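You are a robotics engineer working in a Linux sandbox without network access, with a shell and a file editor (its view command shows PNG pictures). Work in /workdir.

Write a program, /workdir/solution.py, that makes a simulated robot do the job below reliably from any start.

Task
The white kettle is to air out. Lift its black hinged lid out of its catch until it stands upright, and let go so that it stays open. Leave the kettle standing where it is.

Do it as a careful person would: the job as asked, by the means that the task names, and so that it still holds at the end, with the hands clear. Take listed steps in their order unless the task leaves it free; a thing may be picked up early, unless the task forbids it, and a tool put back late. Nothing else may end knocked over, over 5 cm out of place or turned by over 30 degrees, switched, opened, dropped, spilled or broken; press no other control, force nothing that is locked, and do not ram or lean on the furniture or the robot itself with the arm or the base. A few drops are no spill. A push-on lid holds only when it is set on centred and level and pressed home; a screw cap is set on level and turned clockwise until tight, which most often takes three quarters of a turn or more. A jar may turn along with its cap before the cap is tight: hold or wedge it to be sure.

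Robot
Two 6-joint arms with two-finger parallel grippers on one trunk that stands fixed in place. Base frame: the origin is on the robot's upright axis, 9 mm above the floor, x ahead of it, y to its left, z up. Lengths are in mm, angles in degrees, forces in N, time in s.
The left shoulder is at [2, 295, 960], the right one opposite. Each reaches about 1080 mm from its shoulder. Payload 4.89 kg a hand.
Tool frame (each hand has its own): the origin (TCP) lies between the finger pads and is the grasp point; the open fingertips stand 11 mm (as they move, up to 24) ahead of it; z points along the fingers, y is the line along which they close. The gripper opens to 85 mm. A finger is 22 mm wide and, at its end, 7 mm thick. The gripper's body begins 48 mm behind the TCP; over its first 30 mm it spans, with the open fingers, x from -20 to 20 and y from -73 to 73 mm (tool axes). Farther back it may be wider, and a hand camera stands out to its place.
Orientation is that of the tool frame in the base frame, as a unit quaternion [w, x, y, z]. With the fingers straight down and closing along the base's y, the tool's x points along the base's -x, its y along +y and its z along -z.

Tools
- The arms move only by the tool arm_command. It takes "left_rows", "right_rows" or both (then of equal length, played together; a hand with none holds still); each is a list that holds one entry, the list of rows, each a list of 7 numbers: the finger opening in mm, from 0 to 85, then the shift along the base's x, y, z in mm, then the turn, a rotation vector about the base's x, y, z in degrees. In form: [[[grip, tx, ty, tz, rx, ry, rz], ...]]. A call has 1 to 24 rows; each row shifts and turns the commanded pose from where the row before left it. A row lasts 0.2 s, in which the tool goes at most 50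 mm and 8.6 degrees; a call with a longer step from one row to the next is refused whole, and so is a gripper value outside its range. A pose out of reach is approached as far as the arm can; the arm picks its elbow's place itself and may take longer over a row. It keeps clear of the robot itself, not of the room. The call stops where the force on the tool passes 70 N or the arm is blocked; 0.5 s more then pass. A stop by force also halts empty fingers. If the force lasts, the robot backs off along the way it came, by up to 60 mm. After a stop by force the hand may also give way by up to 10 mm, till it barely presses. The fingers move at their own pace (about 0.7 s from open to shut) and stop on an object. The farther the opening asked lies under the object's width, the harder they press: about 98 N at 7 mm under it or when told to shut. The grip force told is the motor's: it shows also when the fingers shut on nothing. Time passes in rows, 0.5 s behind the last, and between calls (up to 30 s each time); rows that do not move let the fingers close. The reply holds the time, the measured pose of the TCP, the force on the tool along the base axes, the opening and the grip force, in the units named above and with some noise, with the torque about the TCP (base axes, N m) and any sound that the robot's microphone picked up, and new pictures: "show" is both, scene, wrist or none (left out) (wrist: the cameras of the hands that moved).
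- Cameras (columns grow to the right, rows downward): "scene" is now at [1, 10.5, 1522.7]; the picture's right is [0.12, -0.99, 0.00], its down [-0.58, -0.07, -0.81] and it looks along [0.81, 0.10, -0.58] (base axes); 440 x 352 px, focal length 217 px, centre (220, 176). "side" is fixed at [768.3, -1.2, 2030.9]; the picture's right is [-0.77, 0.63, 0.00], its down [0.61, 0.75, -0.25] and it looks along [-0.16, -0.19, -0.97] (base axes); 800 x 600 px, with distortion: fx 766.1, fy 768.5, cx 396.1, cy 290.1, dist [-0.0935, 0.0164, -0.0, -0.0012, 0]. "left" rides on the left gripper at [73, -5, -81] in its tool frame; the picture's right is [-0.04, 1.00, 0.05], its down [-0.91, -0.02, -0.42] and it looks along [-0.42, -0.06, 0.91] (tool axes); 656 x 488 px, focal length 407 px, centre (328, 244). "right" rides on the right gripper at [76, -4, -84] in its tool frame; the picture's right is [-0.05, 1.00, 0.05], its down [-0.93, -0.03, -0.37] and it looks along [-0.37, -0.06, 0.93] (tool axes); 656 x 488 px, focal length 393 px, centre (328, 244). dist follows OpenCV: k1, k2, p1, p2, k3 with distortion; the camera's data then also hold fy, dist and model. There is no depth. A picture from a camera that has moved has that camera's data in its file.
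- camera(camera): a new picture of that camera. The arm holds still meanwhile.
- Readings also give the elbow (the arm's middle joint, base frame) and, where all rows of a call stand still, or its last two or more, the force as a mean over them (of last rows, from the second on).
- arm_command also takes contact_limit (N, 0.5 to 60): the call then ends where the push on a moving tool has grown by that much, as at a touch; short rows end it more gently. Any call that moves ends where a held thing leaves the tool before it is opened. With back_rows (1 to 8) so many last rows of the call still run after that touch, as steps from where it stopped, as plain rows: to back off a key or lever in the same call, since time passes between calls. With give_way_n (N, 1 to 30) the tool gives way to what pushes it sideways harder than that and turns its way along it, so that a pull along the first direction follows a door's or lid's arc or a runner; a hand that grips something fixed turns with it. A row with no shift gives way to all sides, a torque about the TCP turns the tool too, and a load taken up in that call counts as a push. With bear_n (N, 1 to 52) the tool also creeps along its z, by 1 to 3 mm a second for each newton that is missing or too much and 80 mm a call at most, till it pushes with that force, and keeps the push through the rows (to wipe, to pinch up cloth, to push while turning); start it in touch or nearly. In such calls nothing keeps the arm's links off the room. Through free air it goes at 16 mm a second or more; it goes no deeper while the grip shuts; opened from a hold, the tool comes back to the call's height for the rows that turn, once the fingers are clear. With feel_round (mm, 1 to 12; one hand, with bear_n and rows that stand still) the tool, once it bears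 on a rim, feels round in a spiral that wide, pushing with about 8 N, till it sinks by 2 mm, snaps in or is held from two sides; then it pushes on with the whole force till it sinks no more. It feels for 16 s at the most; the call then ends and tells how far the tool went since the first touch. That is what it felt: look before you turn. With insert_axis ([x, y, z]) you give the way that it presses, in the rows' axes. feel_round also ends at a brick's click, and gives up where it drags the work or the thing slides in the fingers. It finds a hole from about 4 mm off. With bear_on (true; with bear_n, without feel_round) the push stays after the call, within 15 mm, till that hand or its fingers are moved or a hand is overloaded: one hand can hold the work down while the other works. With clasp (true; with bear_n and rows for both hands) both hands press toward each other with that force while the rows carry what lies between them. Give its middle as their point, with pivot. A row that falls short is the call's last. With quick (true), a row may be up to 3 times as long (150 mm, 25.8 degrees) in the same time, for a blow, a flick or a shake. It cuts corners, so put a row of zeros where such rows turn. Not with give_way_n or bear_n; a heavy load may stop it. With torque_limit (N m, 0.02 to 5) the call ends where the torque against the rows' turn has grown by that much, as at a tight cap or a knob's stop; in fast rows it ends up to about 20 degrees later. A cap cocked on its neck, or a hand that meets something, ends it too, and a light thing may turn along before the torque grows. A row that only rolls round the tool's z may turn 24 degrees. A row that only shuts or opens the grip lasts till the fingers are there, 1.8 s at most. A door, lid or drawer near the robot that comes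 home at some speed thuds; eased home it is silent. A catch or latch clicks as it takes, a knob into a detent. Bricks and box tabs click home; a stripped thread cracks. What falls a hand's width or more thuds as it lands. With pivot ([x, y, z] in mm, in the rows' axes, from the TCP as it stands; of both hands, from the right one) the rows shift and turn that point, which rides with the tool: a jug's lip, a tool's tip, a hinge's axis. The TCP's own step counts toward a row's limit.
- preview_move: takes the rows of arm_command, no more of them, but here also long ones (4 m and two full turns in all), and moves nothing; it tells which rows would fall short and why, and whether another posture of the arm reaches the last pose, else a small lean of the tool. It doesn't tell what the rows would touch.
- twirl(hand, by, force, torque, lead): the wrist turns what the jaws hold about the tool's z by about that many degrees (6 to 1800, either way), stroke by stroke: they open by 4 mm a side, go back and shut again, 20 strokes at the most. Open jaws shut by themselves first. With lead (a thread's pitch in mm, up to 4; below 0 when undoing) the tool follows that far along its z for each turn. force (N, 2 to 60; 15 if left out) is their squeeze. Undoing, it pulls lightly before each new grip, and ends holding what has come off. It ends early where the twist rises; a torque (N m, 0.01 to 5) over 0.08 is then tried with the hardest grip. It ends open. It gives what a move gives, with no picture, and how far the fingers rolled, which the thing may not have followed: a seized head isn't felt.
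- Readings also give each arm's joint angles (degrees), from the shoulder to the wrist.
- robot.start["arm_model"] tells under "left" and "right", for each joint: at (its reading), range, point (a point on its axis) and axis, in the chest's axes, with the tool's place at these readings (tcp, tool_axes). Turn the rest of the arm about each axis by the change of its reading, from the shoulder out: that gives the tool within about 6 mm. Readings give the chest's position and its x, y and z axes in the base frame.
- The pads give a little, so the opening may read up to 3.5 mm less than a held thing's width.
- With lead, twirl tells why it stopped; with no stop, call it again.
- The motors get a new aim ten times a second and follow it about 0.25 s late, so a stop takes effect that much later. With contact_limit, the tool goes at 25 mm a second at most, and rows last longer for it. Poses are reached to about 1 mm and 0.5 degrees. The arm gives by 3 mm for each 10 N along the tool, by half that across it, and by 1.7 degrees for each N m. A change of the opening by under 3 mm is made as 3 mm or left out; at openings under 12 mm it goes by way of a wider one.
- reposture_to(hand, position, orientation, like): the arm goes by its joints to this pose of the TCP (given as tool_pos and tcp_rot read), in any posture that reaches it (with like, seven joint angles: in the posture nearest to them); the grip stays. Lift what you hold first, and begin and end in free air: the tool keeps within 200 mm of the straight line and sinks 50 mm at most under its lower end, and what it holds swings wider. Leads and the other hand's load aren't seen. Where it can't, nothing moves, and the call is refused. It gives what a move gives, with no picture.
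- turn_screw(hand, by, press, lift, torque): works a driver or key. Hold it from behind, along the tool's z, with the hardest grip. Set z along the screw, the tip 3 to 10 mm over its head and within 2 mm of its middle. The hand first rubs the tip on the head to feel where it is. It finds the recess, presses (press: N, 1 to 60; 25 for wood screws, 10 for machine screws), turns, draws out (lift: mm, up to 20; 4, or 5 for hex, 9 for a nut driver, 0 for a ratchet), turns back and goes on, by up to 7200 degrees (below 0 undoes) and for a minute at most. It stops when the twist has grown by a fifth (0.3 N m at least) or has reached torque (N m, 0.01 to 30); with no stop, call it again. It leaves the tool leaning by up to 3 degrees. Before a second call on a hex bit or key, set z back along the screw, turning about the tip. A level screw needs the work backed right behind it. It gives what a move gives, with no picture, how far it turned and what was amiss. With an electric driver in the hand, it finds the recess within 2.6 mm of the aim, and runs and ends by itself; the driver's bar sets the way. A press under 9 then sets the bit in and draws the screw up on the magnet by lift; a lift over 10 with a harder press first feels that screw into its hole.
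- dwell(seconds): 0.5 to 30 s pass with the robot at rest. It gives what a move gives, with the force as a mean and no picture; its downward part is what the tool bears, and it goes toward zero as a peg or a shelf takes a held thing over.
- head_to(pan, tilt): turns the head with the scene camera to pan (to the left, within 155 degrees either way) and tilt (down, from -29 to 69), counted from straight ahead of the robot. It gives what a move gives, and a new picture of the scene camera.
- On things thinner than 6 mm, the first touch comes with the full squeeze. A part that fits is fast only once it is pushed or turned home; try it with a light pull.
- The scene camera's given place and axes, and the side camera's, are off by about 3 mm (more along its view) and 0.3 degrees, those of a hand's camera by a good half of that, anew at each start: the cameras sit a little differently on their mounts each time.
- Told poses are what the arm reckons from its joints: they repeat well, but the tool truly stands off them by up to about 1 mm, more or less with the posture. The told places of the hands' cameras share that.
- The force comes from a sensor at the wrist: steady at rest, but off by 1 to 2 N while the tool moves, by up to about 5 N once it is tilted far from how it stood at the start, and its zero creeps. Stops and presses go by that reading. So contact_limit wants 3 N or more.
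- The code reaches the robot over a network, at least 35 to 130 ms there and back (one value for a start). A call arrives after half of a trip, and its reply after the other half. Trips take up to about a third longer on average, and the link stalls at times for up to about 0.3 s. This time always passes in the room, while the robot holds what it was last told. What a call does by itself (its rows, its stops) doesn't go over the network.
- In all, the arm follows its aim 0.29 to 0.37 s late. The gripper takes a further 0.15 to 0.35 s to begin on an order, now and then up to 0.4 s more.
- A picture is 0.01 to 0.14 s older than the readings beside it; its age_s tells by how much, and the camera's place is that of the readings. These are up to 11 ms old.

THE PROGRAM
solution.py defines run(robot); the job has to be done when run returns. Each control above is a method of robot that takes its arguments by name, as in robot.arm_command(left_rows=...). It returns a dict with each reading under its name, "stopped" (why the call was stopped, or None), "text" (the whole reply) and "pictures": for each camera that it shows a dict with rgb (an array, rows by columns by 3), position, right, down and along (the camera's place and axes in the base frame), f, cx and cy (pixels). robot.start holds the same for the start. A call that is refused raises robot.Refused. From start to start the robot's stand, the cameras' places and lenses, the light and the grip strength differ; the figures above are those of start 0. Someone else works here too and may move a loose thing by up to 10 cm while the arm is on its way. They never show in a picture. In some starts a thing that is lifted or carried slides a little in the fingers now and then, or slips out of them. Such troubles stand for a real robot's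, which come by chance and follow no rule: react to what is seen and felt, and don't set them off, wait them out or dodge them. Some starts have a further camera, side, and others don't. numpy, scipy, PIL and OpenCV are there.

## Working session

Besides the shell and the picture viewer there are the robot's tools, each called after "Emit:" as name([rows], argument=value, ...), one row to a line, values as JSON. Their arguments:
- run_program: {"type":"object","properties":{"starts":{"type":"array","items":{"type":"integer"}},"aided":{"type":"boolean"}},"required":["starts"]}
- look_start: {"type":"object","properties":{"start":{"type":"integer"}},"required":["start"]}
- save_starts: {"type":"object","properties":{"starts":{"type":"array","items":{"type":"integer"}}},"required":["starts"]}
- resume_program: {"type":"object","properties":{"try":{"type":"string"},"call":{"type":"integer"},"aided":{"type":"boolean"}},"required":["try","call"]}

Start 0 reads:
clock: 0.0
left_tool_pos: [366.1, 129.2, 1337.0]
left_tcp_rot: [0.0, 0.0, 1.0, 0.0]
left_force: [0.0, 0.0, 0.0]
left_wrist_torque: [0.0, 0.0, 0.0]
left_grip_width: 85.1
left_gripper_force: 0.1
left_joint angles: [25.0, -5.3, 0.0, 65.3, 60.0, 90.0, 25.0]
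left_elbow: [22.0, 430.0, 1383.0]
right_tool_pos: [338.1, -190.8, 1318.6]
right_tcp_rot: [0.001, 0.0, 1.0, 0.001]
right_force: [0.0, 0.0, 0.0]
right_wrist_torque: [0.0, 0.0, 0.0]
right_grip_width: 85.1
right_gripper_force: 0.1
right_joint angles: [17.6, -14.9, 0.0, 75.9, 61.1, 90.0, 17.6]
right_elbow: [-46.0, -446.1, 1371.0]
chest position: [0.1, 0.1, 960.1]
chest axes: [[1.0, 0.0001, 0.0], [-0.0001, 1.0, 0.0], [0.0, 0.0, 1.0]]
head pan, tilt: [6.9, 35.7]
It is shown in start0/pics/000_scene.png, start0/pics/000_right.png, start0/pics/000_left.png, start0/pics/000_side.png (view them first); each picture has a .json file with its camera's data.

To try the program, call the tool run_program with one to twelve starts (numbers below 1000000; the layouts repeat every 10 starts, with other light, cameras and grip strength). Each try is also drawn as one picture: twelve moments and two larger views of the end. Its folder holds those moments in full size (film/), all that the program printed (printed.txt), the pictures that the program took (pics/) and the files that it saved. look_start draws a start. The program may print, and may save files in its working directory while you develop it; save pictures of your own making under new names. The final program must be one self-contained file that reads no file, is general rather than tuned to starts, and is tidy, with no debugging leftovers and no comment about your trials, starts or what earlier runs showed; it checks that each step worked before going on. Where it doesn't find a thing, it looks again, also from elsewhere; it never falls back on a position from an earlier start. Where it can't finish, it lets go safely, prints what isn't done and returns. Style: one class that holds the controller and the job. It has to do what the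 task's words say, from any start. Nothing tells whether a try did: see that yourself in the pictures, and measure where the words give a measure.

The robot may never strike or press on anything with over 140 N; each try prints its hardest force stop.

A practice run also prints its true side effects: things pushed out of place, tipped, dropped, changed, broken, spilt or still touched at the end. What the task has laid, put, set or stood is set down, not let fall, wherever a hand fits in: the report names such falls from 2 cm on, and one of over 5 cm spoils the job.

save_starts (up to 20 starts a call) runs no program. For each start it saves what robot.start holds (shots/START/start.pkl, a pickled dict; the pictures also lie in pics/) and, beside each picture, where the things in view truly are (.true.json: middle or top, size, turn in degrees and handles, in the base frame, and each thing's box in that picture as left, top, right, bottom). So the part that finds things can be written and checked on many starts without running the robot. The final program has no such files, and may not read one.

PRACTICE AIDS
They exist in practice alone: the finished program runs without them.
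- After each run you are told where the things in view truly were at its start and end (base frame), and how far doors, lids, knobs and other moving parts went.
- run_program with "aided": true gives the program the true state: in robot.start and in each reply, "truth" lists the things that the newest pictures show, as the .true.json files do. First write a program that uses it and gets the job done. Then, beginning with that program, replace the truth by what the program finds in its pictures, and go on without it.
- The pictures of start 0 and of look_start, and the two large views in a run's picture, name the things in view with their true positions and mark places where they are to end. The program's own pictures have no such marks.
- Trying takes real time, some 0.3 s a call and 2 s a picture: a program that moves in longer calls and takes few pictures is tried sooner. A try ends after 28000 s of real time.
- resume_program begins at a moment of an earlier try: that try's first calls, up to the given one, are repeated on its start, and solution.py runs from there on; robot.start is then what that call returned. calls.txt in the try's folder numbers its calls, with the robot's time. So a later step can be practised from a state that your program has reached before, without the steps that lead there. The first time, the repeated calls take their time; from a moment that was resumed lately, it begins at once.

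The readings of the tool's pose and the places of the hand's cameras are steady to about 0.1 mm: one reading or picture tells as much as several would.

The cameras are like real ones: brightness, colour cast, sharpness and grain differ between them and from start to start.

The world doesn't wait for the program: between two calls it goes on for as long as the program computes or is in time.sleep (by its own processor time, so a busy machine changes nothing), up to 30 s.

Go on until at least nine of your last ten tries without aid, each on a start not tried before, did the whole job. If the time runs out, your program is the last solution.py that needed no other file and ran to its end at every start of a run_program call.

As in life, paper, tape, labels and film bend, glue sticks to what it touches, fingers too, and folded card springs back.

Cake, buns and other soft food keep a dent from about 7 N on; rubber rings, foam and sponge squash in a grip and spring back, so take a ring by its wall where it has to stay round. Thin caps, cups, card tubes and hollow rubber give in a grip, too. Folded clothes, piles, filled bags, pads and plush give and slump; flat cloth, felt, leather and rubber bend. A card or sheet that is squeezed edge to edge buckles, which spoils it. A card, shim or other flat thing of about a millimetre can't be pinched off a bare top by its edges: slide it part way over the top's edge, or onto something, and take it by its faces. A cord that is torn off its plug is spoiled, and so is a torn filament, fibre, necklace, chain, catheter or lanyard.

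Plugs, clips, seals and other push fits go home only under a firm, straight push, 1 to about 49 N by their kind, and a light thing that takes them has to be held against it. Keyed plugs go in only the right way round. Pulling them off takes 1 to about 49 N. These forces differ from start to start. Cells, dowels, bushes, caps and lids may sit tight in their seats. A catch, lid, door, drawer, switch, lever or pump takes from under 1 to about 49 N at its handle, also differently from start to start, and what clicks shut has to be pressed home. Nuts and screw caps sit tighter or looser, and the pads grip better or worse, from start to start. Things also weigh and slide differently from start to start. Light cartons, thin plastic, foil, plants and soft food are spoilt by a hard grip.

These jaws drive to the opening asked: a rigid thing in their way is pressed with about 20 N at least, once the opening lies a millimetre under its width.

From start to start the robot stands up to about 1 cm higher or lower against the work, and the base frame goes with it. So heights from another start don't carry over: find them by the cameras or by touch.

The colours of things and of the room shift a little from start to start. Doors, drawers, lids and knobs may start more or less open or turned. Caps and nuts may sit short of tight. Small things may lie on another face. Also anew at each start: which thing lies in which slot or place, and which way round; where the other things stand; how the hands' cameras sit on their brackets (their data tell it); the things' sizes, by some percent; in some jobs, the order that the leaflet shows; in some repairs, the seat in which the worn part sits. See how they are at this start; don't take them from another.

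```bash
cd /workdir && ls -laR . | head -50 && for f in start0/pics/*.json; do echo $f; cat $f; echo; done
```

```text
.:
total 16
drwxr-xr-x  4 agent agent 4096 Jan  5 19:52 .
drwxr-xr-x 22 root  root  4096 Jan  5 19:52 ..
drwxr-xr-x  2 agent agent 4096 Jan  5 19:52 pics
drwxr-xr-x  3 agent agent 4096 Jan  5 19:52 start0

./pics:
total 8
drwxr-xr-x 2 agent agent 4096 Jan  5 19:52 .
drwxr-xr-x 4 agent agent 4096 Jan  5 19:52 ..

./start0:
total 12
drwxr-xr-x 3 agent agent 4096 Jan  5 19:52 .
drwxr-xr-x 4 agent agent 4096 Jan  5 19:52 ..
drwxr-xr-x 2 agent agent 4096 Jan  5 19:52 pics

./start0/pics:
total 1792
drwxr-xr-x 2 agent agent   4096 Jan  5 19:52 .
drwxr-xr-x 3 agent agent   4096 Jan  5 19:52 ..
-rw-r--r-- 1 agent agent    197 Jan  1  1970 000_left.json
-rw-r--r-- 1 agent agent 397725 Jan  1  1970 000_left.png
-rw-r--r-- 1 agent agent    199 Jan  1  1970 000_right.json
-rw-r--r-- 1 agent agent 408697 Jan  1  1970 000_right.png
-rw-r--r-- 1 agent agent    192 Jan  1  1970 000_scene.json
-rw-r--r-- 1 agent agent 232393 Jan  1  1970 000_scene.png
-rw-r--r-- 1 agent agent    269 Jan  1  1970 000_side.json
-rw-r--r-- 1 agent agent 764197 Jan  1  1970 000_side.png
start0/pics/000_left.json
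{"position": [293.6, 124.8, 1417.2], "right": [0.045, 0.9978, -0.0494], "down": [0.9072, -0.0201, 0.4203], "along": [0.4184, -0.0637, -0.9061], "f": 407.0, "cx": 328.0, "cy": 244.0, "age_s": 0.017}
start0/pics/000_right.json
{"position": [260.9, -195.8, 1401.9], "right": [0.0488, 0.9977, -0.0453], "down": [0.9272, -0.0285, 0.3735], "along": [0.3714, -0.0602, -0.9265], "f": 392.9, "cx": 328.0, "cy": 244.0, "age_s": 0.036}
start0/pics/000_scene.json
{"position": [1.0, 10.5, 1522.7], "right": [0.1195, -0.9928, 0.0], "down": [-0.5794, -0.0697, -0.8121], "along": [0.8062, 0.097, -0.5836], "f": 216.7, "cx": 220.0, "cy": 176.0, "age_s": 0.037}
start0/pics/000_side.json
{"position": [768.3, -1.2, 2030.9], "right": [-0.7742, 0.633, 0.0], "down": [0.6127, 0.7494, -0.251], "along": [-0.1589, -0.1943, -0.968], "f": 766.1, "cx": 396.1, "cy": 290.1, "fy": 768.5, "dist": [-0.0935, 0.0164, -0.0, -0.0012, 0], "model": "radial", "age_s": 0.021}
```

View /workdir/start0/pics/000_scene.png

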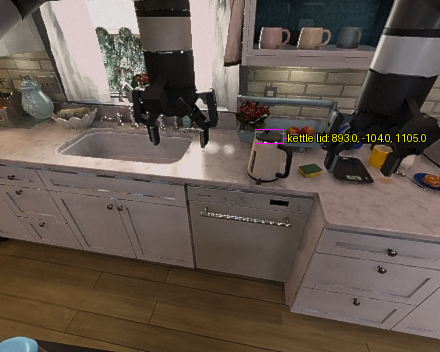

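View /workdir/start0/pics/000_right.png

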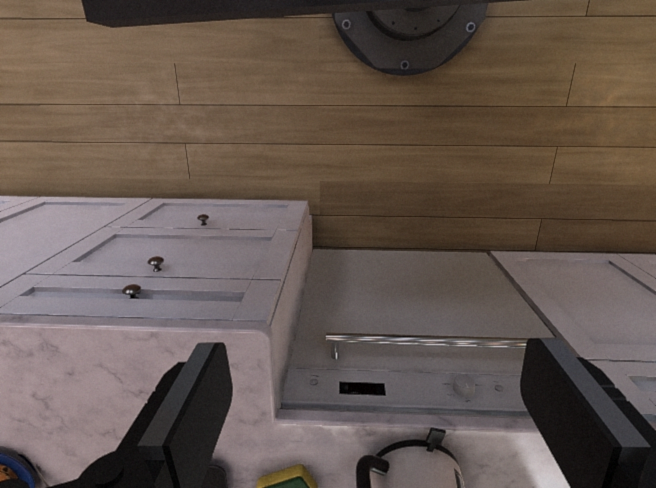

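View /workdir/start0/pics/000_left.png

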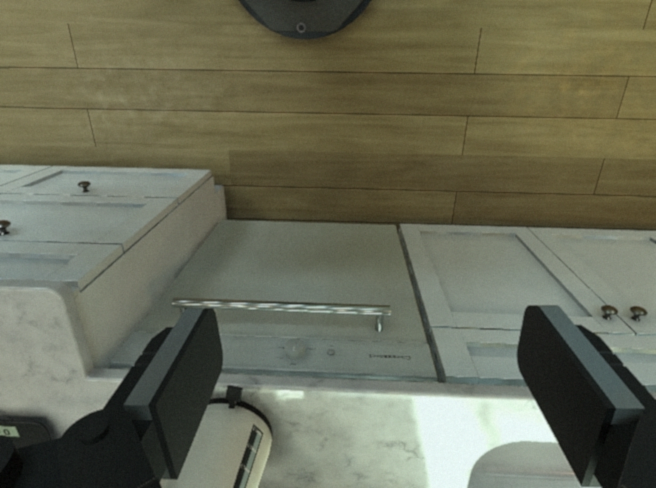

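View /workdir/start0/pics/000_side.png

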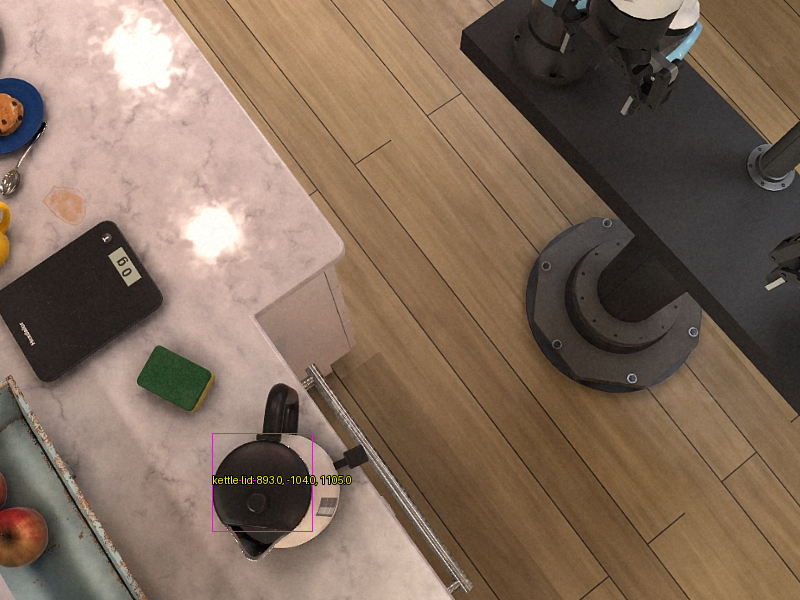

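Emit:
save_starts(starts=[0,1,2,3,4,5,6,7,8,9,10,11,12,13,14,15,16,17,18,19])

```text
shots/0: start.pkl, pics/000_scene.true.json, pics/000_right.true.json, pics/000_left.true.json, pics/000_side.true.json
shots/1: start.pkl, pics/000_scene.true.json, pics/000_right.true.json, pics/000_left.true.json, pics/000_side.true.json
shots/2: start.pkl, pics/000_scene.true.json, pics/000_right.true.json, pics/000_left.true.json, pics/000_side.true.json
shots/3: start.pkl, pics/000_scene.true.json, pics/000_right.true.json, pics/000_left.true.json, pics/000_side.true.json
shots/4: start.pkl, pics/000_scene.true.json, pics/000_right.true.json, pics/000_left.true.json, pics/000_side.true.json
shots/5: start.pkl, pics/000_scene.true.json, pics/000_right.true.json, pics/000_left.true.json, pics/000_side.true.json
shots/6: start.pkl, pics/000_scene.true.json, pics/000_right.true.json, pics/000_left.true.json, pics/000_side.true.json
shots/7: start.pkl, pics/000_scene.true.json, pics/000_right.true.json, pics/000_left.true.json, pics/000_side.true.json
shots/8: start.pkl, pics/000_scene.true.json, pics/000_right.true.json, pics/000_left.true.json, pics/000_side.true.json
shots/9: start.pkl, pics/000_scene.true.json, pics/000_right.true.json, pics/000_left.true.json, pics/000_side.true.json
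shots/10: start.pkl, pics/000_scene.true.json, pics/000_right.true.json, pics/000_left.true.json, pics/000_side.true.json
shots/11: start.pkl, pics/000_scene.true.json, pics/000_right.true.json, pics/000_left.true.json, pics/000_side.true.json
shots/12: start.pkl, pics/000_scene.true.json, pics/000_right.true.json, pics/000_left.true.json, pics/000_side.true.json
shots/13: start.pkl, pics/000_scene.true.json, pics/000_right.true.json, pics/000_left.true.json, pics/000_side.true.json
shots/14: start.pkl, pics/000_scene.true.json, pics/000_right.true.json, pics/000_left.true.json, pics/000_side.true.json
shots/15: start.pkl, pics/000_scene.true.json, pics/000_right.true.json, pics/000_left.true.json, pics/000_side.true.json
shots/16: start.pkl, pics/000_scene.true.json, pics/000_right.true.json, pics/000_left.true.json, pics/000_side.true.json
shots/17: start.pkl, pics/000_scene.true.json, pics/000_right.true.json, pics/000_left.true.json, pics/000_side.true.json
shots/18: start.pkl, pics/000_scene.true.json, pics/000_right.true.json, pics/000_left.true.json, pics/000_side.true.json
shots/19: start.pkl, pics/000_scene.true.json, pics/000_right.true.json, pics/000_left.true.json, pics/000_side.true.json
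```

```bash
cd /workdir && ls shots/0 shots/0/pics; cat shots/0/pics/*.true.json; python3 -c "
import pickle
d=pickle.load(open('shots/0/start.pkl','rb'))
for k,v in d.items():
    if k=='pictures':
        for c,p in v.items(): print(c,{a:(b if a!='rgb' else b.shape) for a,b in p.items()})
    else: print(k,':',v)
"; nproc; python3 -V; python3 -c "import cv2,scipy,numpy;print(cv2.__version__,scipy.__version__,numpy.__version__)"; pip list 2>/dev/null
```

```text
shots/0:
pics
start.pkl

shots/0/pics:
000_left.json
000_left.png
000_left.true.json
000_right.json
000_right.png
000_right.true.json
000_scene.json
000_scene.png
000_scene.true.json
000_side.json
000_side.png
000_side.true.json
{"time_s": 0.0, "things": [{"name": "kettle lid", "centre": [893.0, -104.0, 1105.0], "handles": [[905.0, -92.0, 1129.0]], "moves": "turns", "axis": [0.71, -0.7, 0.0], "pivot": [852.0, -144.0, 1105.0], "now": -0.0, "shut_open": [0.0, 82.0]}]}{"time_s": 0.0, "things": [{"name": "kettle lid", "centre": [893.0, -104.0, 1105.0], "handles": [[905.0, -92.0, 1129.0]], "moves": "turns", "axis": [0.71, -0.7, 0.0], "pivot": [852.0, -144.0, 1105.0], "now": -0.0, "shut_open": [0.0, 82.0]}]}{"time_s": 0.0, "things": [{"name": "kettle lid", "centre": [893.0, -104.0, 1105.0], "handles": [[905.0, -92.0, 1129.0]], "moves": "turns", "axis": [0.71, -0.7, 0.0], "pivot": [852.0, -144.0, 1105.0], "now": -0.0, "shut_open": [0.0, 82.0], "box": [255, 129, 283, 143]}]}{"time_s": 0.0, "things": [{"name": "kettle lid", "centre": [893.0, -104.0, 1105.0], "handles": [[905.0, -92.0, 1129.0]], "moves": "turns", "axis": [0.71, -0.7, 0.0], "pivot": [852.0, -144.0, 1105.0], "now": -0.0, "shut_open": [0.0, 82.0], "box": [212, 433, 312, 531]}]}stopped : None
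text : clock: 0.0
left_tool_pos: [366.1, 129.2, 1337.0]
left_tcp_rot: [0.0, 0.0, 1.0, 0.0]
left_force: [0.0, 0.0, 0.0]
left_wrist_torque: [0.0, 0.0, 0.0]
left_grip_width: 85.1
left_gripper_force: 0.1
left_joint angles: [25.0, -5.3, 0.0, 65.3, 60.0, 90.0, 25.0]
left_elbow: [22.0, 430.0, 1383.0]
right_tool_pos: [338.1, -190.8, 1318.6]
right_tcp_rot: [0.001, 0.0, 1.0, 0.001]
right_force: [0.0, 0.0, 0.0]
right_wrist_torque: [0.0, 0.0, 0.0]
right_grip_width: 85.1
right_gripper_force: 0.1
right_joint angles: [17.6, -14.9, 0.0, 75.9, 61.1, 90.0, 17.6]
right_elbow: [-46.0, -446.1, 1371.0]
chest position: [0.1, 0.1, 960.1]
chest axes: [[1.0, 0.0001, 0.0], [-0.0001, 1.0, 0.0], [0.0, 0.0, 1.0]]
head pan, tilt: [6.9, 35.7]
clock : 0.0
left_tool_pos : [366.1, 129.2, 1337.0]
left_tcp_rot : [0.0, 0.0, 1.0, 0.0]
left_force : [0.0, 0.0, 0.0]
left_wrist_torque : [0.0, 0.0, 0.0]
left_grip_width : 85.1
left_gripper_force : 0.1
left_joint angles : [25.0, -5.3, 0.0, 65.3, 60.0, 90.0, 25.0]
left_elbow : [22.0, 430.0, 1383.0]
right_tool_pos : [338.1, -190.8, 1318.6]
right_tcp_rot : [0.001, 0.0, 1.0, 0.001]
right_force : [0.0, 0.0, 0.0]
right_wrist_torque : [0.0, 0.0, 0.0]
right_grip_width : 85.1
right_gripper_force : 0.1
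right_joint angles : [17.6, -14.9, 0.0, 75.9, 61.1, 90.0, 17.6]
right_elbow : [-46.0, -446.1, 1371.0]
chest position : [0.1, 0.1, 960.1]
chest axes : [[1.0, 0.0001, 0.0], [-0.0001, 1.0, 0.0], [0.0, 0.0, 1.0]]
head pan, tilt : [6.9, 35.7]
scene {'position': array([1.0000e+00, 1.0500e+01, 1.5227e+03]), 'right': array([ 0.1195, -0.9928,  0.    ]), 'down': array([-0.5794, -0.0697, -0.8121]), 'along': array([ 0.8062,  0.097 , -0.5836]), 'f': 216.7, 'cx': 220.0, 'cy': 176.0, 'age_s': 0.037, 'rgb': (352, 440, 3)}
right {'position': array([ 260.9, -195.8, 1401.9]), 'right': array([ 0.0488,  0.9977, -0.0453]), 'down': array([ 0.9272, -0.0285,  0.3735]), 'along': array([ 0.3714, -0.0602, -0.9265]), 'f': 392.9, 'cx': 328.0, 'cy': 244.0, 'age_s': 0.036, 'rgb': (488, 656, 3)}
left {'position': array([ 293.6,  124.8, 1417.2]), 'right': array([ 0.045 ,  0.9978, -0.0494]), 'down': array([ 0.9072, -0.0201,  0.4203]), 'along': array([ 0.4184, -0.0637, -0.9061]), 'f': 407.0, 'cx': 328.0, 'cy': 244.0, 'age_s': 0.017, 'rgb': (488, 656, 3)}
side {'position': array([ 7.6830e+02, -1.2000e+00,  2.0309e+03]), 'right': array([-0.7742,  0.633 ,  0.    ]), 'down': array([ 0.6127,  0.7494, -0.251 ]), 'along': array([-0.1589, -0.1943, -0.968 ]), 'f': 766.1, 'cx': 396.1, 'cy': 290.1, 'fy': 768.5, 'dist': array([-0.0935,  0.0164, -0.    , -0.0012,  0.    ]), 'model': 'radial', 'age_s': 0.021, 'rgb': (600, 800, 3)}
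arm_model : {'left': {'at': [25.03, -5.28, 0.0, 65.31, 60.02, 89.97, 25.02], 'range': [[-170.0, 170.0], [-95.0, 112.0], [0.0, 0.0], [2.0, 164.0], [-66.0, 273.0], [-170.0, 170.0], [-175.0, 175.0]], 'point': [[60.0, 420.0, 0.0], [1.6, 295.0, 0.0], [1.6, 295.0, 0.0], [21.6, 430.2, 423.2], [329.3, 286.5, 619.0], [275.6, 171.4, 619.0], [366.1, 129.1, 519.0]], 'axis': [[0.0, 0.0, -1.0], [0.4231, 0.9061, 0.0], [0.0, 0.0, 0.0], [0.4231, 0.9061, 0.0], [-0.4231, -0.9061, 0.0], [0.9061, -0.4231, -0.0003], [0.0005, 0.0004, 1.0]], 'slides': [False, False, False, False, False, False, False], 'tcp': [366.1, 129.0, 376.9], 'tool_axes': [[-1.0, 0.0002, 0.0005], [0.0002, 1.0, -0.0004], [-0.0005, -0.0004, -1.0]]}, 'right': {'at': [17.61, -14.87, 0.0, 75.88, 61.09, 89.96, 17.59], 'range': [[-170.0, 170.0], [-95.0, 112.0], [0.0, 0.0], [2.0, 164.0], [-66.0, 273.0], [-170.0, 170.0], [-175.0, 175.0]], 'point': [[60.0, -420.0, 0.0], [18.2, -288.5, 0.0], [18.2, -288.5, 0.0], [-46.1, -446.3, 410.8], [280.7, -342.6, 600.7], [242.3, -221.5, 600.7], [337.7, -191.2, 500.9]], 'axis': [[0.0, 0.0, 1.0], [-0.3026, 0.9531, 0.0], [0.0, 0.0, 0.0], [-0.3026, 0.9531, 0.0], [0.3026, -0.9531, 0.0], [-0.9531, -0.3026, -0.0013], [0.001, 0.0011, -1.0]], 'slides': [False, False, False, False, False, False, False], 'tcp': [337.9, -191.0, 358.8], 'tool_axes': [[-1.0, -0.0004, -0.001], [-0.0004, 1.0, 0.0011], [0.001, 0.0011, -1.0]]}}
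2
Python 3.13.15
4.12.0 1.16.1 2.3.5
```

```bash
cd /workdir && python3 -c "
import pickle,json
for s in range(20):
    d=pickle.load(open(f'shots/{s}/start.pkl','rb'))
    print(s,list(d['pictures']),d['left_tool_pos'],d['right_tool_pos'],d.get('head pan, tilt'), d['pictures']['scene']['f'],d['pictures']['scene']['rgb'].shape, d['pictures']['left']['rgb'].shape)
    print('   ',open(f'shots/{s}/pics/000_scene.true.json').read())
"
```

```text
0 ['scene', 'right', 'left', 'side'] [366.1, 129.2, 1337.0] [338.1, -190.8, 1318.6] [6.9, 35.7] 216.7 (352, 440, 3) (488, 656, 3)
    {"time_s": 0.0, "things": [{"name": "kettle lid", "centre": [893.0, -104.0, 1105.0], "handles": [[905.0, -92.0, 1129.0]], "moves": "turns", "axis": [0.71, -0.7, 0.0], "pivot": [852.0, -144.0, 1105.0], "now": -0.0, "shut_open": [0.0, 82.0], "box": [255, 129, 283, 143]}]}
1 ['scene', 'right', 'left', 'side'] [341.7, 182.9, 1335.9] [361.4, -140.2, 1294.3] [0.9, 37.4] 164.1 (352, 440, 3) (488, 656, 3)
    {"time_s": 0.0, "things": [{"name": "kettle lid", "centre": [913.0, 4.0, 1107.0], "handles": [[911.0, 21.0, 1131.0]], "moves": "turns", "axis": [0.99, 0.13, 0.0], "pivot": [920.0, -53.0, 1108.0], "now": -0.0, "shut_open": [0.0, 82.0], "box": [213, 133, 232, 142]}]}
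2 ['scene', 'right', 'left', 'side'] [376.7, 92.3, 1349.8] [402.9, -250.9, 1295.5] [-9.7, 34.4] 200.1 (352, 440, 3) (488, 656, 3)
    {"time_s": 0.0, "things": [{"name": "kettle lid", "centre": [840.0, -112.0, 1109.0], "handles": [[841.0, -96.0, 1133.0]], "moves": "turns", "axis": [1.0, -0.09, 0.0], "pivot": [834.0, -170.0, 1109.0], "now": -0.0, "shut_open": [0.0, 82.0], "box": [200, 142, 223, 154]}]}
3 ['scene', 'right', 'left', 'side'] [372.0, 109.7, 1292.5] [345.7, -175.5, 1292.3] [-15.5, 33.5] 206.1 (352, 440, 3) (488, 656, 3)
    {"time_s": 0.0, "things": [{"name": "kettle lid", "centre": [942.0, -44.0, 1106.0], "handles": [[951.0, -31.0, 1130.0]], "moves": "turns", "axis": [0.81, -0.59, 0.0], "pivot": [908.0, -91.0, 1106.0], "now": -0.0, "shut_open": [0.0, 82.0], "box": [158, 137, 184, 149]}]}
4 ['scene', 'right', 'left', 'side'] [354.2, 158.8, 1329.0] [377.9, -90.2, 1331.3] [5.0, 23.0] 219.2 (352, 440, 3) (488, 656, 3)
    {"time_s": 0.0, "things": [{"name": "kettle lid", "centre": [912.0, 84.0, 1117.0], "handles": [[916.0, 99.0, 1140.0]], "moves": "turns", "axis": [0.95, -0.32, 0.0], "pivot": [893.0, 29.0, 1117.0], "now": -0.0, "shut_open": [0.0, 82.0], "box": [208, 177, 235, 190]}]}
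5 ['scene', 'right', 'left', 'side'] [361.0, 144.2, 1301.5] [355.7, -155.7, 1301.1] [9.7, 26.4] 164.8 (352, 440, 3) (488, 656, 3)
    {"time_s": 0.0, "things": [{"name": "kettle lid", "centre": [898.0, 42.0, 1115.0], "handles": [[906.0, 57.0, 1139.0]], "moves": "turns", "axis": [0.87, -0.49, 0.0], "pivot": [869.0, -8.0, 1115.0], "now": -0.0, "shut_open": [0.0, 82.0], "box": [230, 169, 251, 179]}]}
6 ['scene', 'right', 'left', 'side'] [343.0, 182.5, 1307.9] [369.1, -119.9, 1307.8] [12.3, 34.1] 187.3 (352, 440, 3) (488, 656, 3)
    {"time_s": 0.0, "things": [{"name": "kettle lid", "centre": [923.0, 11.0, 1121.0], "handles": [[913.0, 24.0, 1145.0]], "moves": "turns", "axis": [0.81, 0.59, 0.0], "pivot": [957.0, -36.0, 1122.0], "now": -0.0, "shut_open": [0.0, 82.0], "box": [247, 139, 270, 149]}]}
7 ['scene', 'right', 'left', 'side'] [392.9, 265.7, 1301.1] [367.1, -125.1, 1356.7] [15.0, 39.2] 173.1 (352, 440, 3) (488, 656, 3)
    {"time_s": 0.0, "things": [{"name": "kettle lid", "centre": [872.0, 113.0, 1115.0], "handles": [[882.0, 126.0, 1138.0]], "moves": "turns", "axis": [0.78, -0.63, 0.0], "pivot": [835.0, 68.0, 1115.0], "now": -0.0, "shut_open": [0.0, 82.0], "box": [234, 126, 256, 138]}]}
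8 ['scene', 'right', 'left', 'side'] [340.7, 185.6, 1344.9] [367.5, -124.1, 1298.3] [-6.7, 13.9] 199.7 (352, 440, 3) (488, 656, 3)
    {"time_s": 0.0, "things": [{"name": "kettle lid", "centre": [912.0, 18.0, 1112.0], "handles": [[904.0, 32.0, 1135.0]], "moves": "turns", "axis": [0.9, 0.44, 0.0], "pivot": [937.0, -35.0, 1112.0], "now": -0.0, "shut_open": [0.0, 82.0], "box": [179, 216, 204, 227]}]}
9 ['scene', 'right', 'left', 'side'] [402.4, 251.3, 1293.5] [372.2, -110.1, 1293.4] [5.3, 18.9] 185.9 (352, 440, 3) (488, 656, 3)
    {"time_s": 0.0, "things": [{"name": "kettle lid", "centre": [904.0, 82.0, 1107.0], "handles": [[906.0, 98.0, 1131.0]], "moves": "turns", "axis": [1.0, -0.1, 0.0], "pivot": [898.0, 24.0, 1107.0], "now": -0.0, "shut_open": [0.0, 82.0], "box": [212, 195, 234, 206]}]}
10 ['scene', 'right', 'left', 'side'] [376.8, 93.7, 1353.7] [352.1, -162.9, 1343.4] [10.3, 20.5] 182.0 (352, 440, 3) (488, 656, 3)
    {"time_s": 0.0, "things": [{"name": "kettle lid", "centre": [893.0, -104.0, 1105.0], "handles": [[905.0, -92.0, 1129.0]], "moves": "turns", "axis": [0.71, -0.7, 0.0], "pivot": [852.0, -144.0, 1105.0], "now": -0.0, "shut_open": [0.0, 82.0], "box": [260, 191, 284, 204]}]}
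11 ['scene', 'right', 'left', 'side'] [357.5, 150.8, 1327.6] [341.6, -184.6, 1293.9] [5.6, 25.3] 191.0 (352, 440, 3) (488, 656, 3)
    {"time_s": 0.0, "things": [{"name": "kettle lid", "centre": [913.0, 4.0, 1107.0], "handles": [[911.0, 21.0, 1131.0]], "moves": "turns", "axis": [0.99, 0.13, 0.0], "pivot": [920.0, -53.0, 1108.0], "now": -0.0, "shut_open": [0.0, 82.0], "box": [229, 172, 250, 183]}]}
12 ['scene', 'right', 'left', 'side'] [375.2, 99.7, 1334.9] [344.4, -179.4, 1295.1] [-11.6, 33.7] 202.9 (352, 440, 3) (488, 656, 3)
    {"time_s": 0.0, "things": [{"name": "kettle lid", "centre": [840.0, -112.0, 1109.0], "handles": [[841.0, -96.0, 1133.0]], "moves": "turns", "axis": [1.0, -0.09, 0.0], "pivot": [834.0, -170.0, 1109.0], "now": -0.0, "shut_open": [0.0, 82.0], "box": [193, 144, 217, 156]}]}
13 ['scene', 'right', 'left', 'side'] [375.4, 97.9, 1340.5] [346.8, -174.0, 1292.6] [4.7, 14.5] 202.7 (352, 440, 3) (488, 656, 3)
    {"time_s": 0.0, "things": [{"name": "kettle lid", "centre": [942.0, -44.0, 1106.0], "handles": [[951.0, -31.0, 1130.0]], "moves": "turns", "axis": [0.81, -0.59, 0.0], "pivot": [908.0, -91.0, 1106.0], "now": -0.0, "shut_open": [0.0, 82.0], "box": [234, 210, 259, 222]}]}
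14 ['scene', 'right', 'left', 'side'] [350.0, 168.3, 1302.5] [355.8, -155.6, 1302.2] [3.7, 35.1] 178.5 (352, 440, 3) (488, 656, 3)
    {"time_s": 0.0, "things": [{"name": "kettle lid", "centre": [912.0, 84.0, 1117.0], "handles": [[916.0, 99.0, 1140.0]], "moves": "turns", "axis": [0.95, -0.32, 0.0], "pivot": [893.0, 29.0, 1117.0], "now": -0.0, "shut_open": [0.0, 82.0], "box": [206, 135, 228, 146]}]}
15 ['scene', 'right', 'left', 'side'] [362.6, 138.6, 1358.4] [355.8, -153.4, 1335.2] [-0.2, 12.5] 166.8 (352, 440, 3) (488, 656, 3)
    {"time_s": 0.0, "things": [{"name": "kettle lid", "centre": [898.0, 42.0, 1115.0], "handles": [[906.0, 57.0, 1139.0]], "moves": "turns", "axis": [0.87, -0.49, 0.0], "pivot": [869.0, -8.0, 1115.0], "now": -0.0, "shut_open": [0.0, 82.0], "box": [202, 211, 223, 221]}]}
16 ['scene', 'right', 'left', 'side'] [343.8, 179.4, 1308.1] [348.2, -170.7, 1307.8] [12.6, 15.4] 223.3 (352, 440, 3) (488, 656, 3)
    {"time_s": 0.0, "things": [{"name": "kettle lid", "centre": [923.0, 11.0, 1121.0], "handles": [[913.0, 24.0, 1145.0]], "moves": "turns", "axis": [0.81, 0.59, 0.0], "pivot": [957.0, -36.0, 1122.0], "now": -0.0, "shut_open": [0.0, 82.0], "box": [254, 212, 282, 225]}]}
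17 ['scene', 'right', 'left', 'side'] [331.0, 202.6, 1339.2] [379.5, -80.5, 1300.6] [-6.6, 36.5] 174.1 (352, 440, 3) (488, 656, 3)
    {"time_s": 0.0, "things": [{"name": "kettle lid", "centre": [872.0, 112.0, 1115.0], "handles": [[882.0, 125.0, 1138.0]], "moves": "turns", "axis": [0.78, -0.63, 0.0], "pivot": [835.0, 68.0, 1115.0], "now": -0.0, "shut_open": [0.0, 82.0], "box": [166, 136, 189, 147]}]}
18 ['scene', 'right', 'left', 'side'] [346.9, 173.6, 1297.8] [349.5, -169.2, 1297.4] [-14.3, 19.8] 196.6 (352, 440, 3) (488, 656, 3)
    {"time_s": 0.0, "things": [{"name": "kettle lid", "centre": [912.0, 18.0, 1112.0], "handles": [[904.0, 32.0, 1135.0]], "moves": "turns", "axis": [0.9, 0.44, 0.0], "pivot": [937.0, -34.0, 1112.0], "now": -0.0, "shut_open": [0.0, 82.0], "box": [155, 194, 180, 206]}]}
19 ['scene', 'right', 'left', 'side'] [328.3, 206.1, 1326.2] [370.5, -116.2, 1293.2] [1.2, 24.4] 216.2 (352, 440, 3) (488, 656, 3)
    {"time_s": 0.0, "things": [{"name": "kettle lid", "centre": [904.0, 82.0, 1107.0], "handles": [[906.0, 98.0, 1131.0]], "moves": "turns", "axis": [1.0, -0.1, 0.0], "pivot": [898.0, 24.0, 1107.0], "now": -0.0, "shut_open": [0.0, 82.0], "box": [195, 175, 220, 188]}]}
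```

```bash
cd /workdir && mkdir -p dev && python3 -c "
import pickle,json,cv2,numpy as np
ims=[];ims2=[]
for s in range(12):
    d=pickle.load(open(f'shots/{s}/start.pkl','rb'))
    ims.append(d['pictures']['scene']['rgb'])
    ims2.append(cv2.resize(d['pictures']['side']['rgb'],(480,360)))
    print(s,d['pictures']['side']['position'],d['pictures']['side']['rgb'].shape)
g=np.vstack([np.hstack(ims[i*4:i*4+4]) for i in range(3)])
cv2.imwrite('dev/scenes.png',g[...,::-1])
g=np.vstack([np.hstack(ims2[i*4:i*4+4]) for i in range(3)])
cv2.imwrite('dev/sides.png',g[...,::-1])
"
```

```text
0 [ 7.6830e+02 -1.2000e+00  2.0309e+03] (600, 800, 3)
1 [ 883.8  135.5 2007. ] (600, 800, 3)
2 [ 667.4 -187.2 2016.2] (600, 800, 3)
3 [ 850.2   47.8 2026. ] (600, 800, 3)
4 [ 848.9 -111.2 2002.3] (600, 800, 3)
5 [ 761.6  296.1 1986.7] (600, 800, 3)
6 [ 888.6 -119.3 2031.6] (600, 800, 3)
7 [ 689.3  104.1 2059.3] (600, 800, 3)
8 [ 554.1   52.4 2064.9] (600, 800, 3)
9 [ 908.3  -18.1 1988.2] (600, 800, 3)
10 [ 927.9 -105.  1969.1] (600, 800, 3)
11 [ 848.4  -12.1 2023. ] (600, 800, 3)
```

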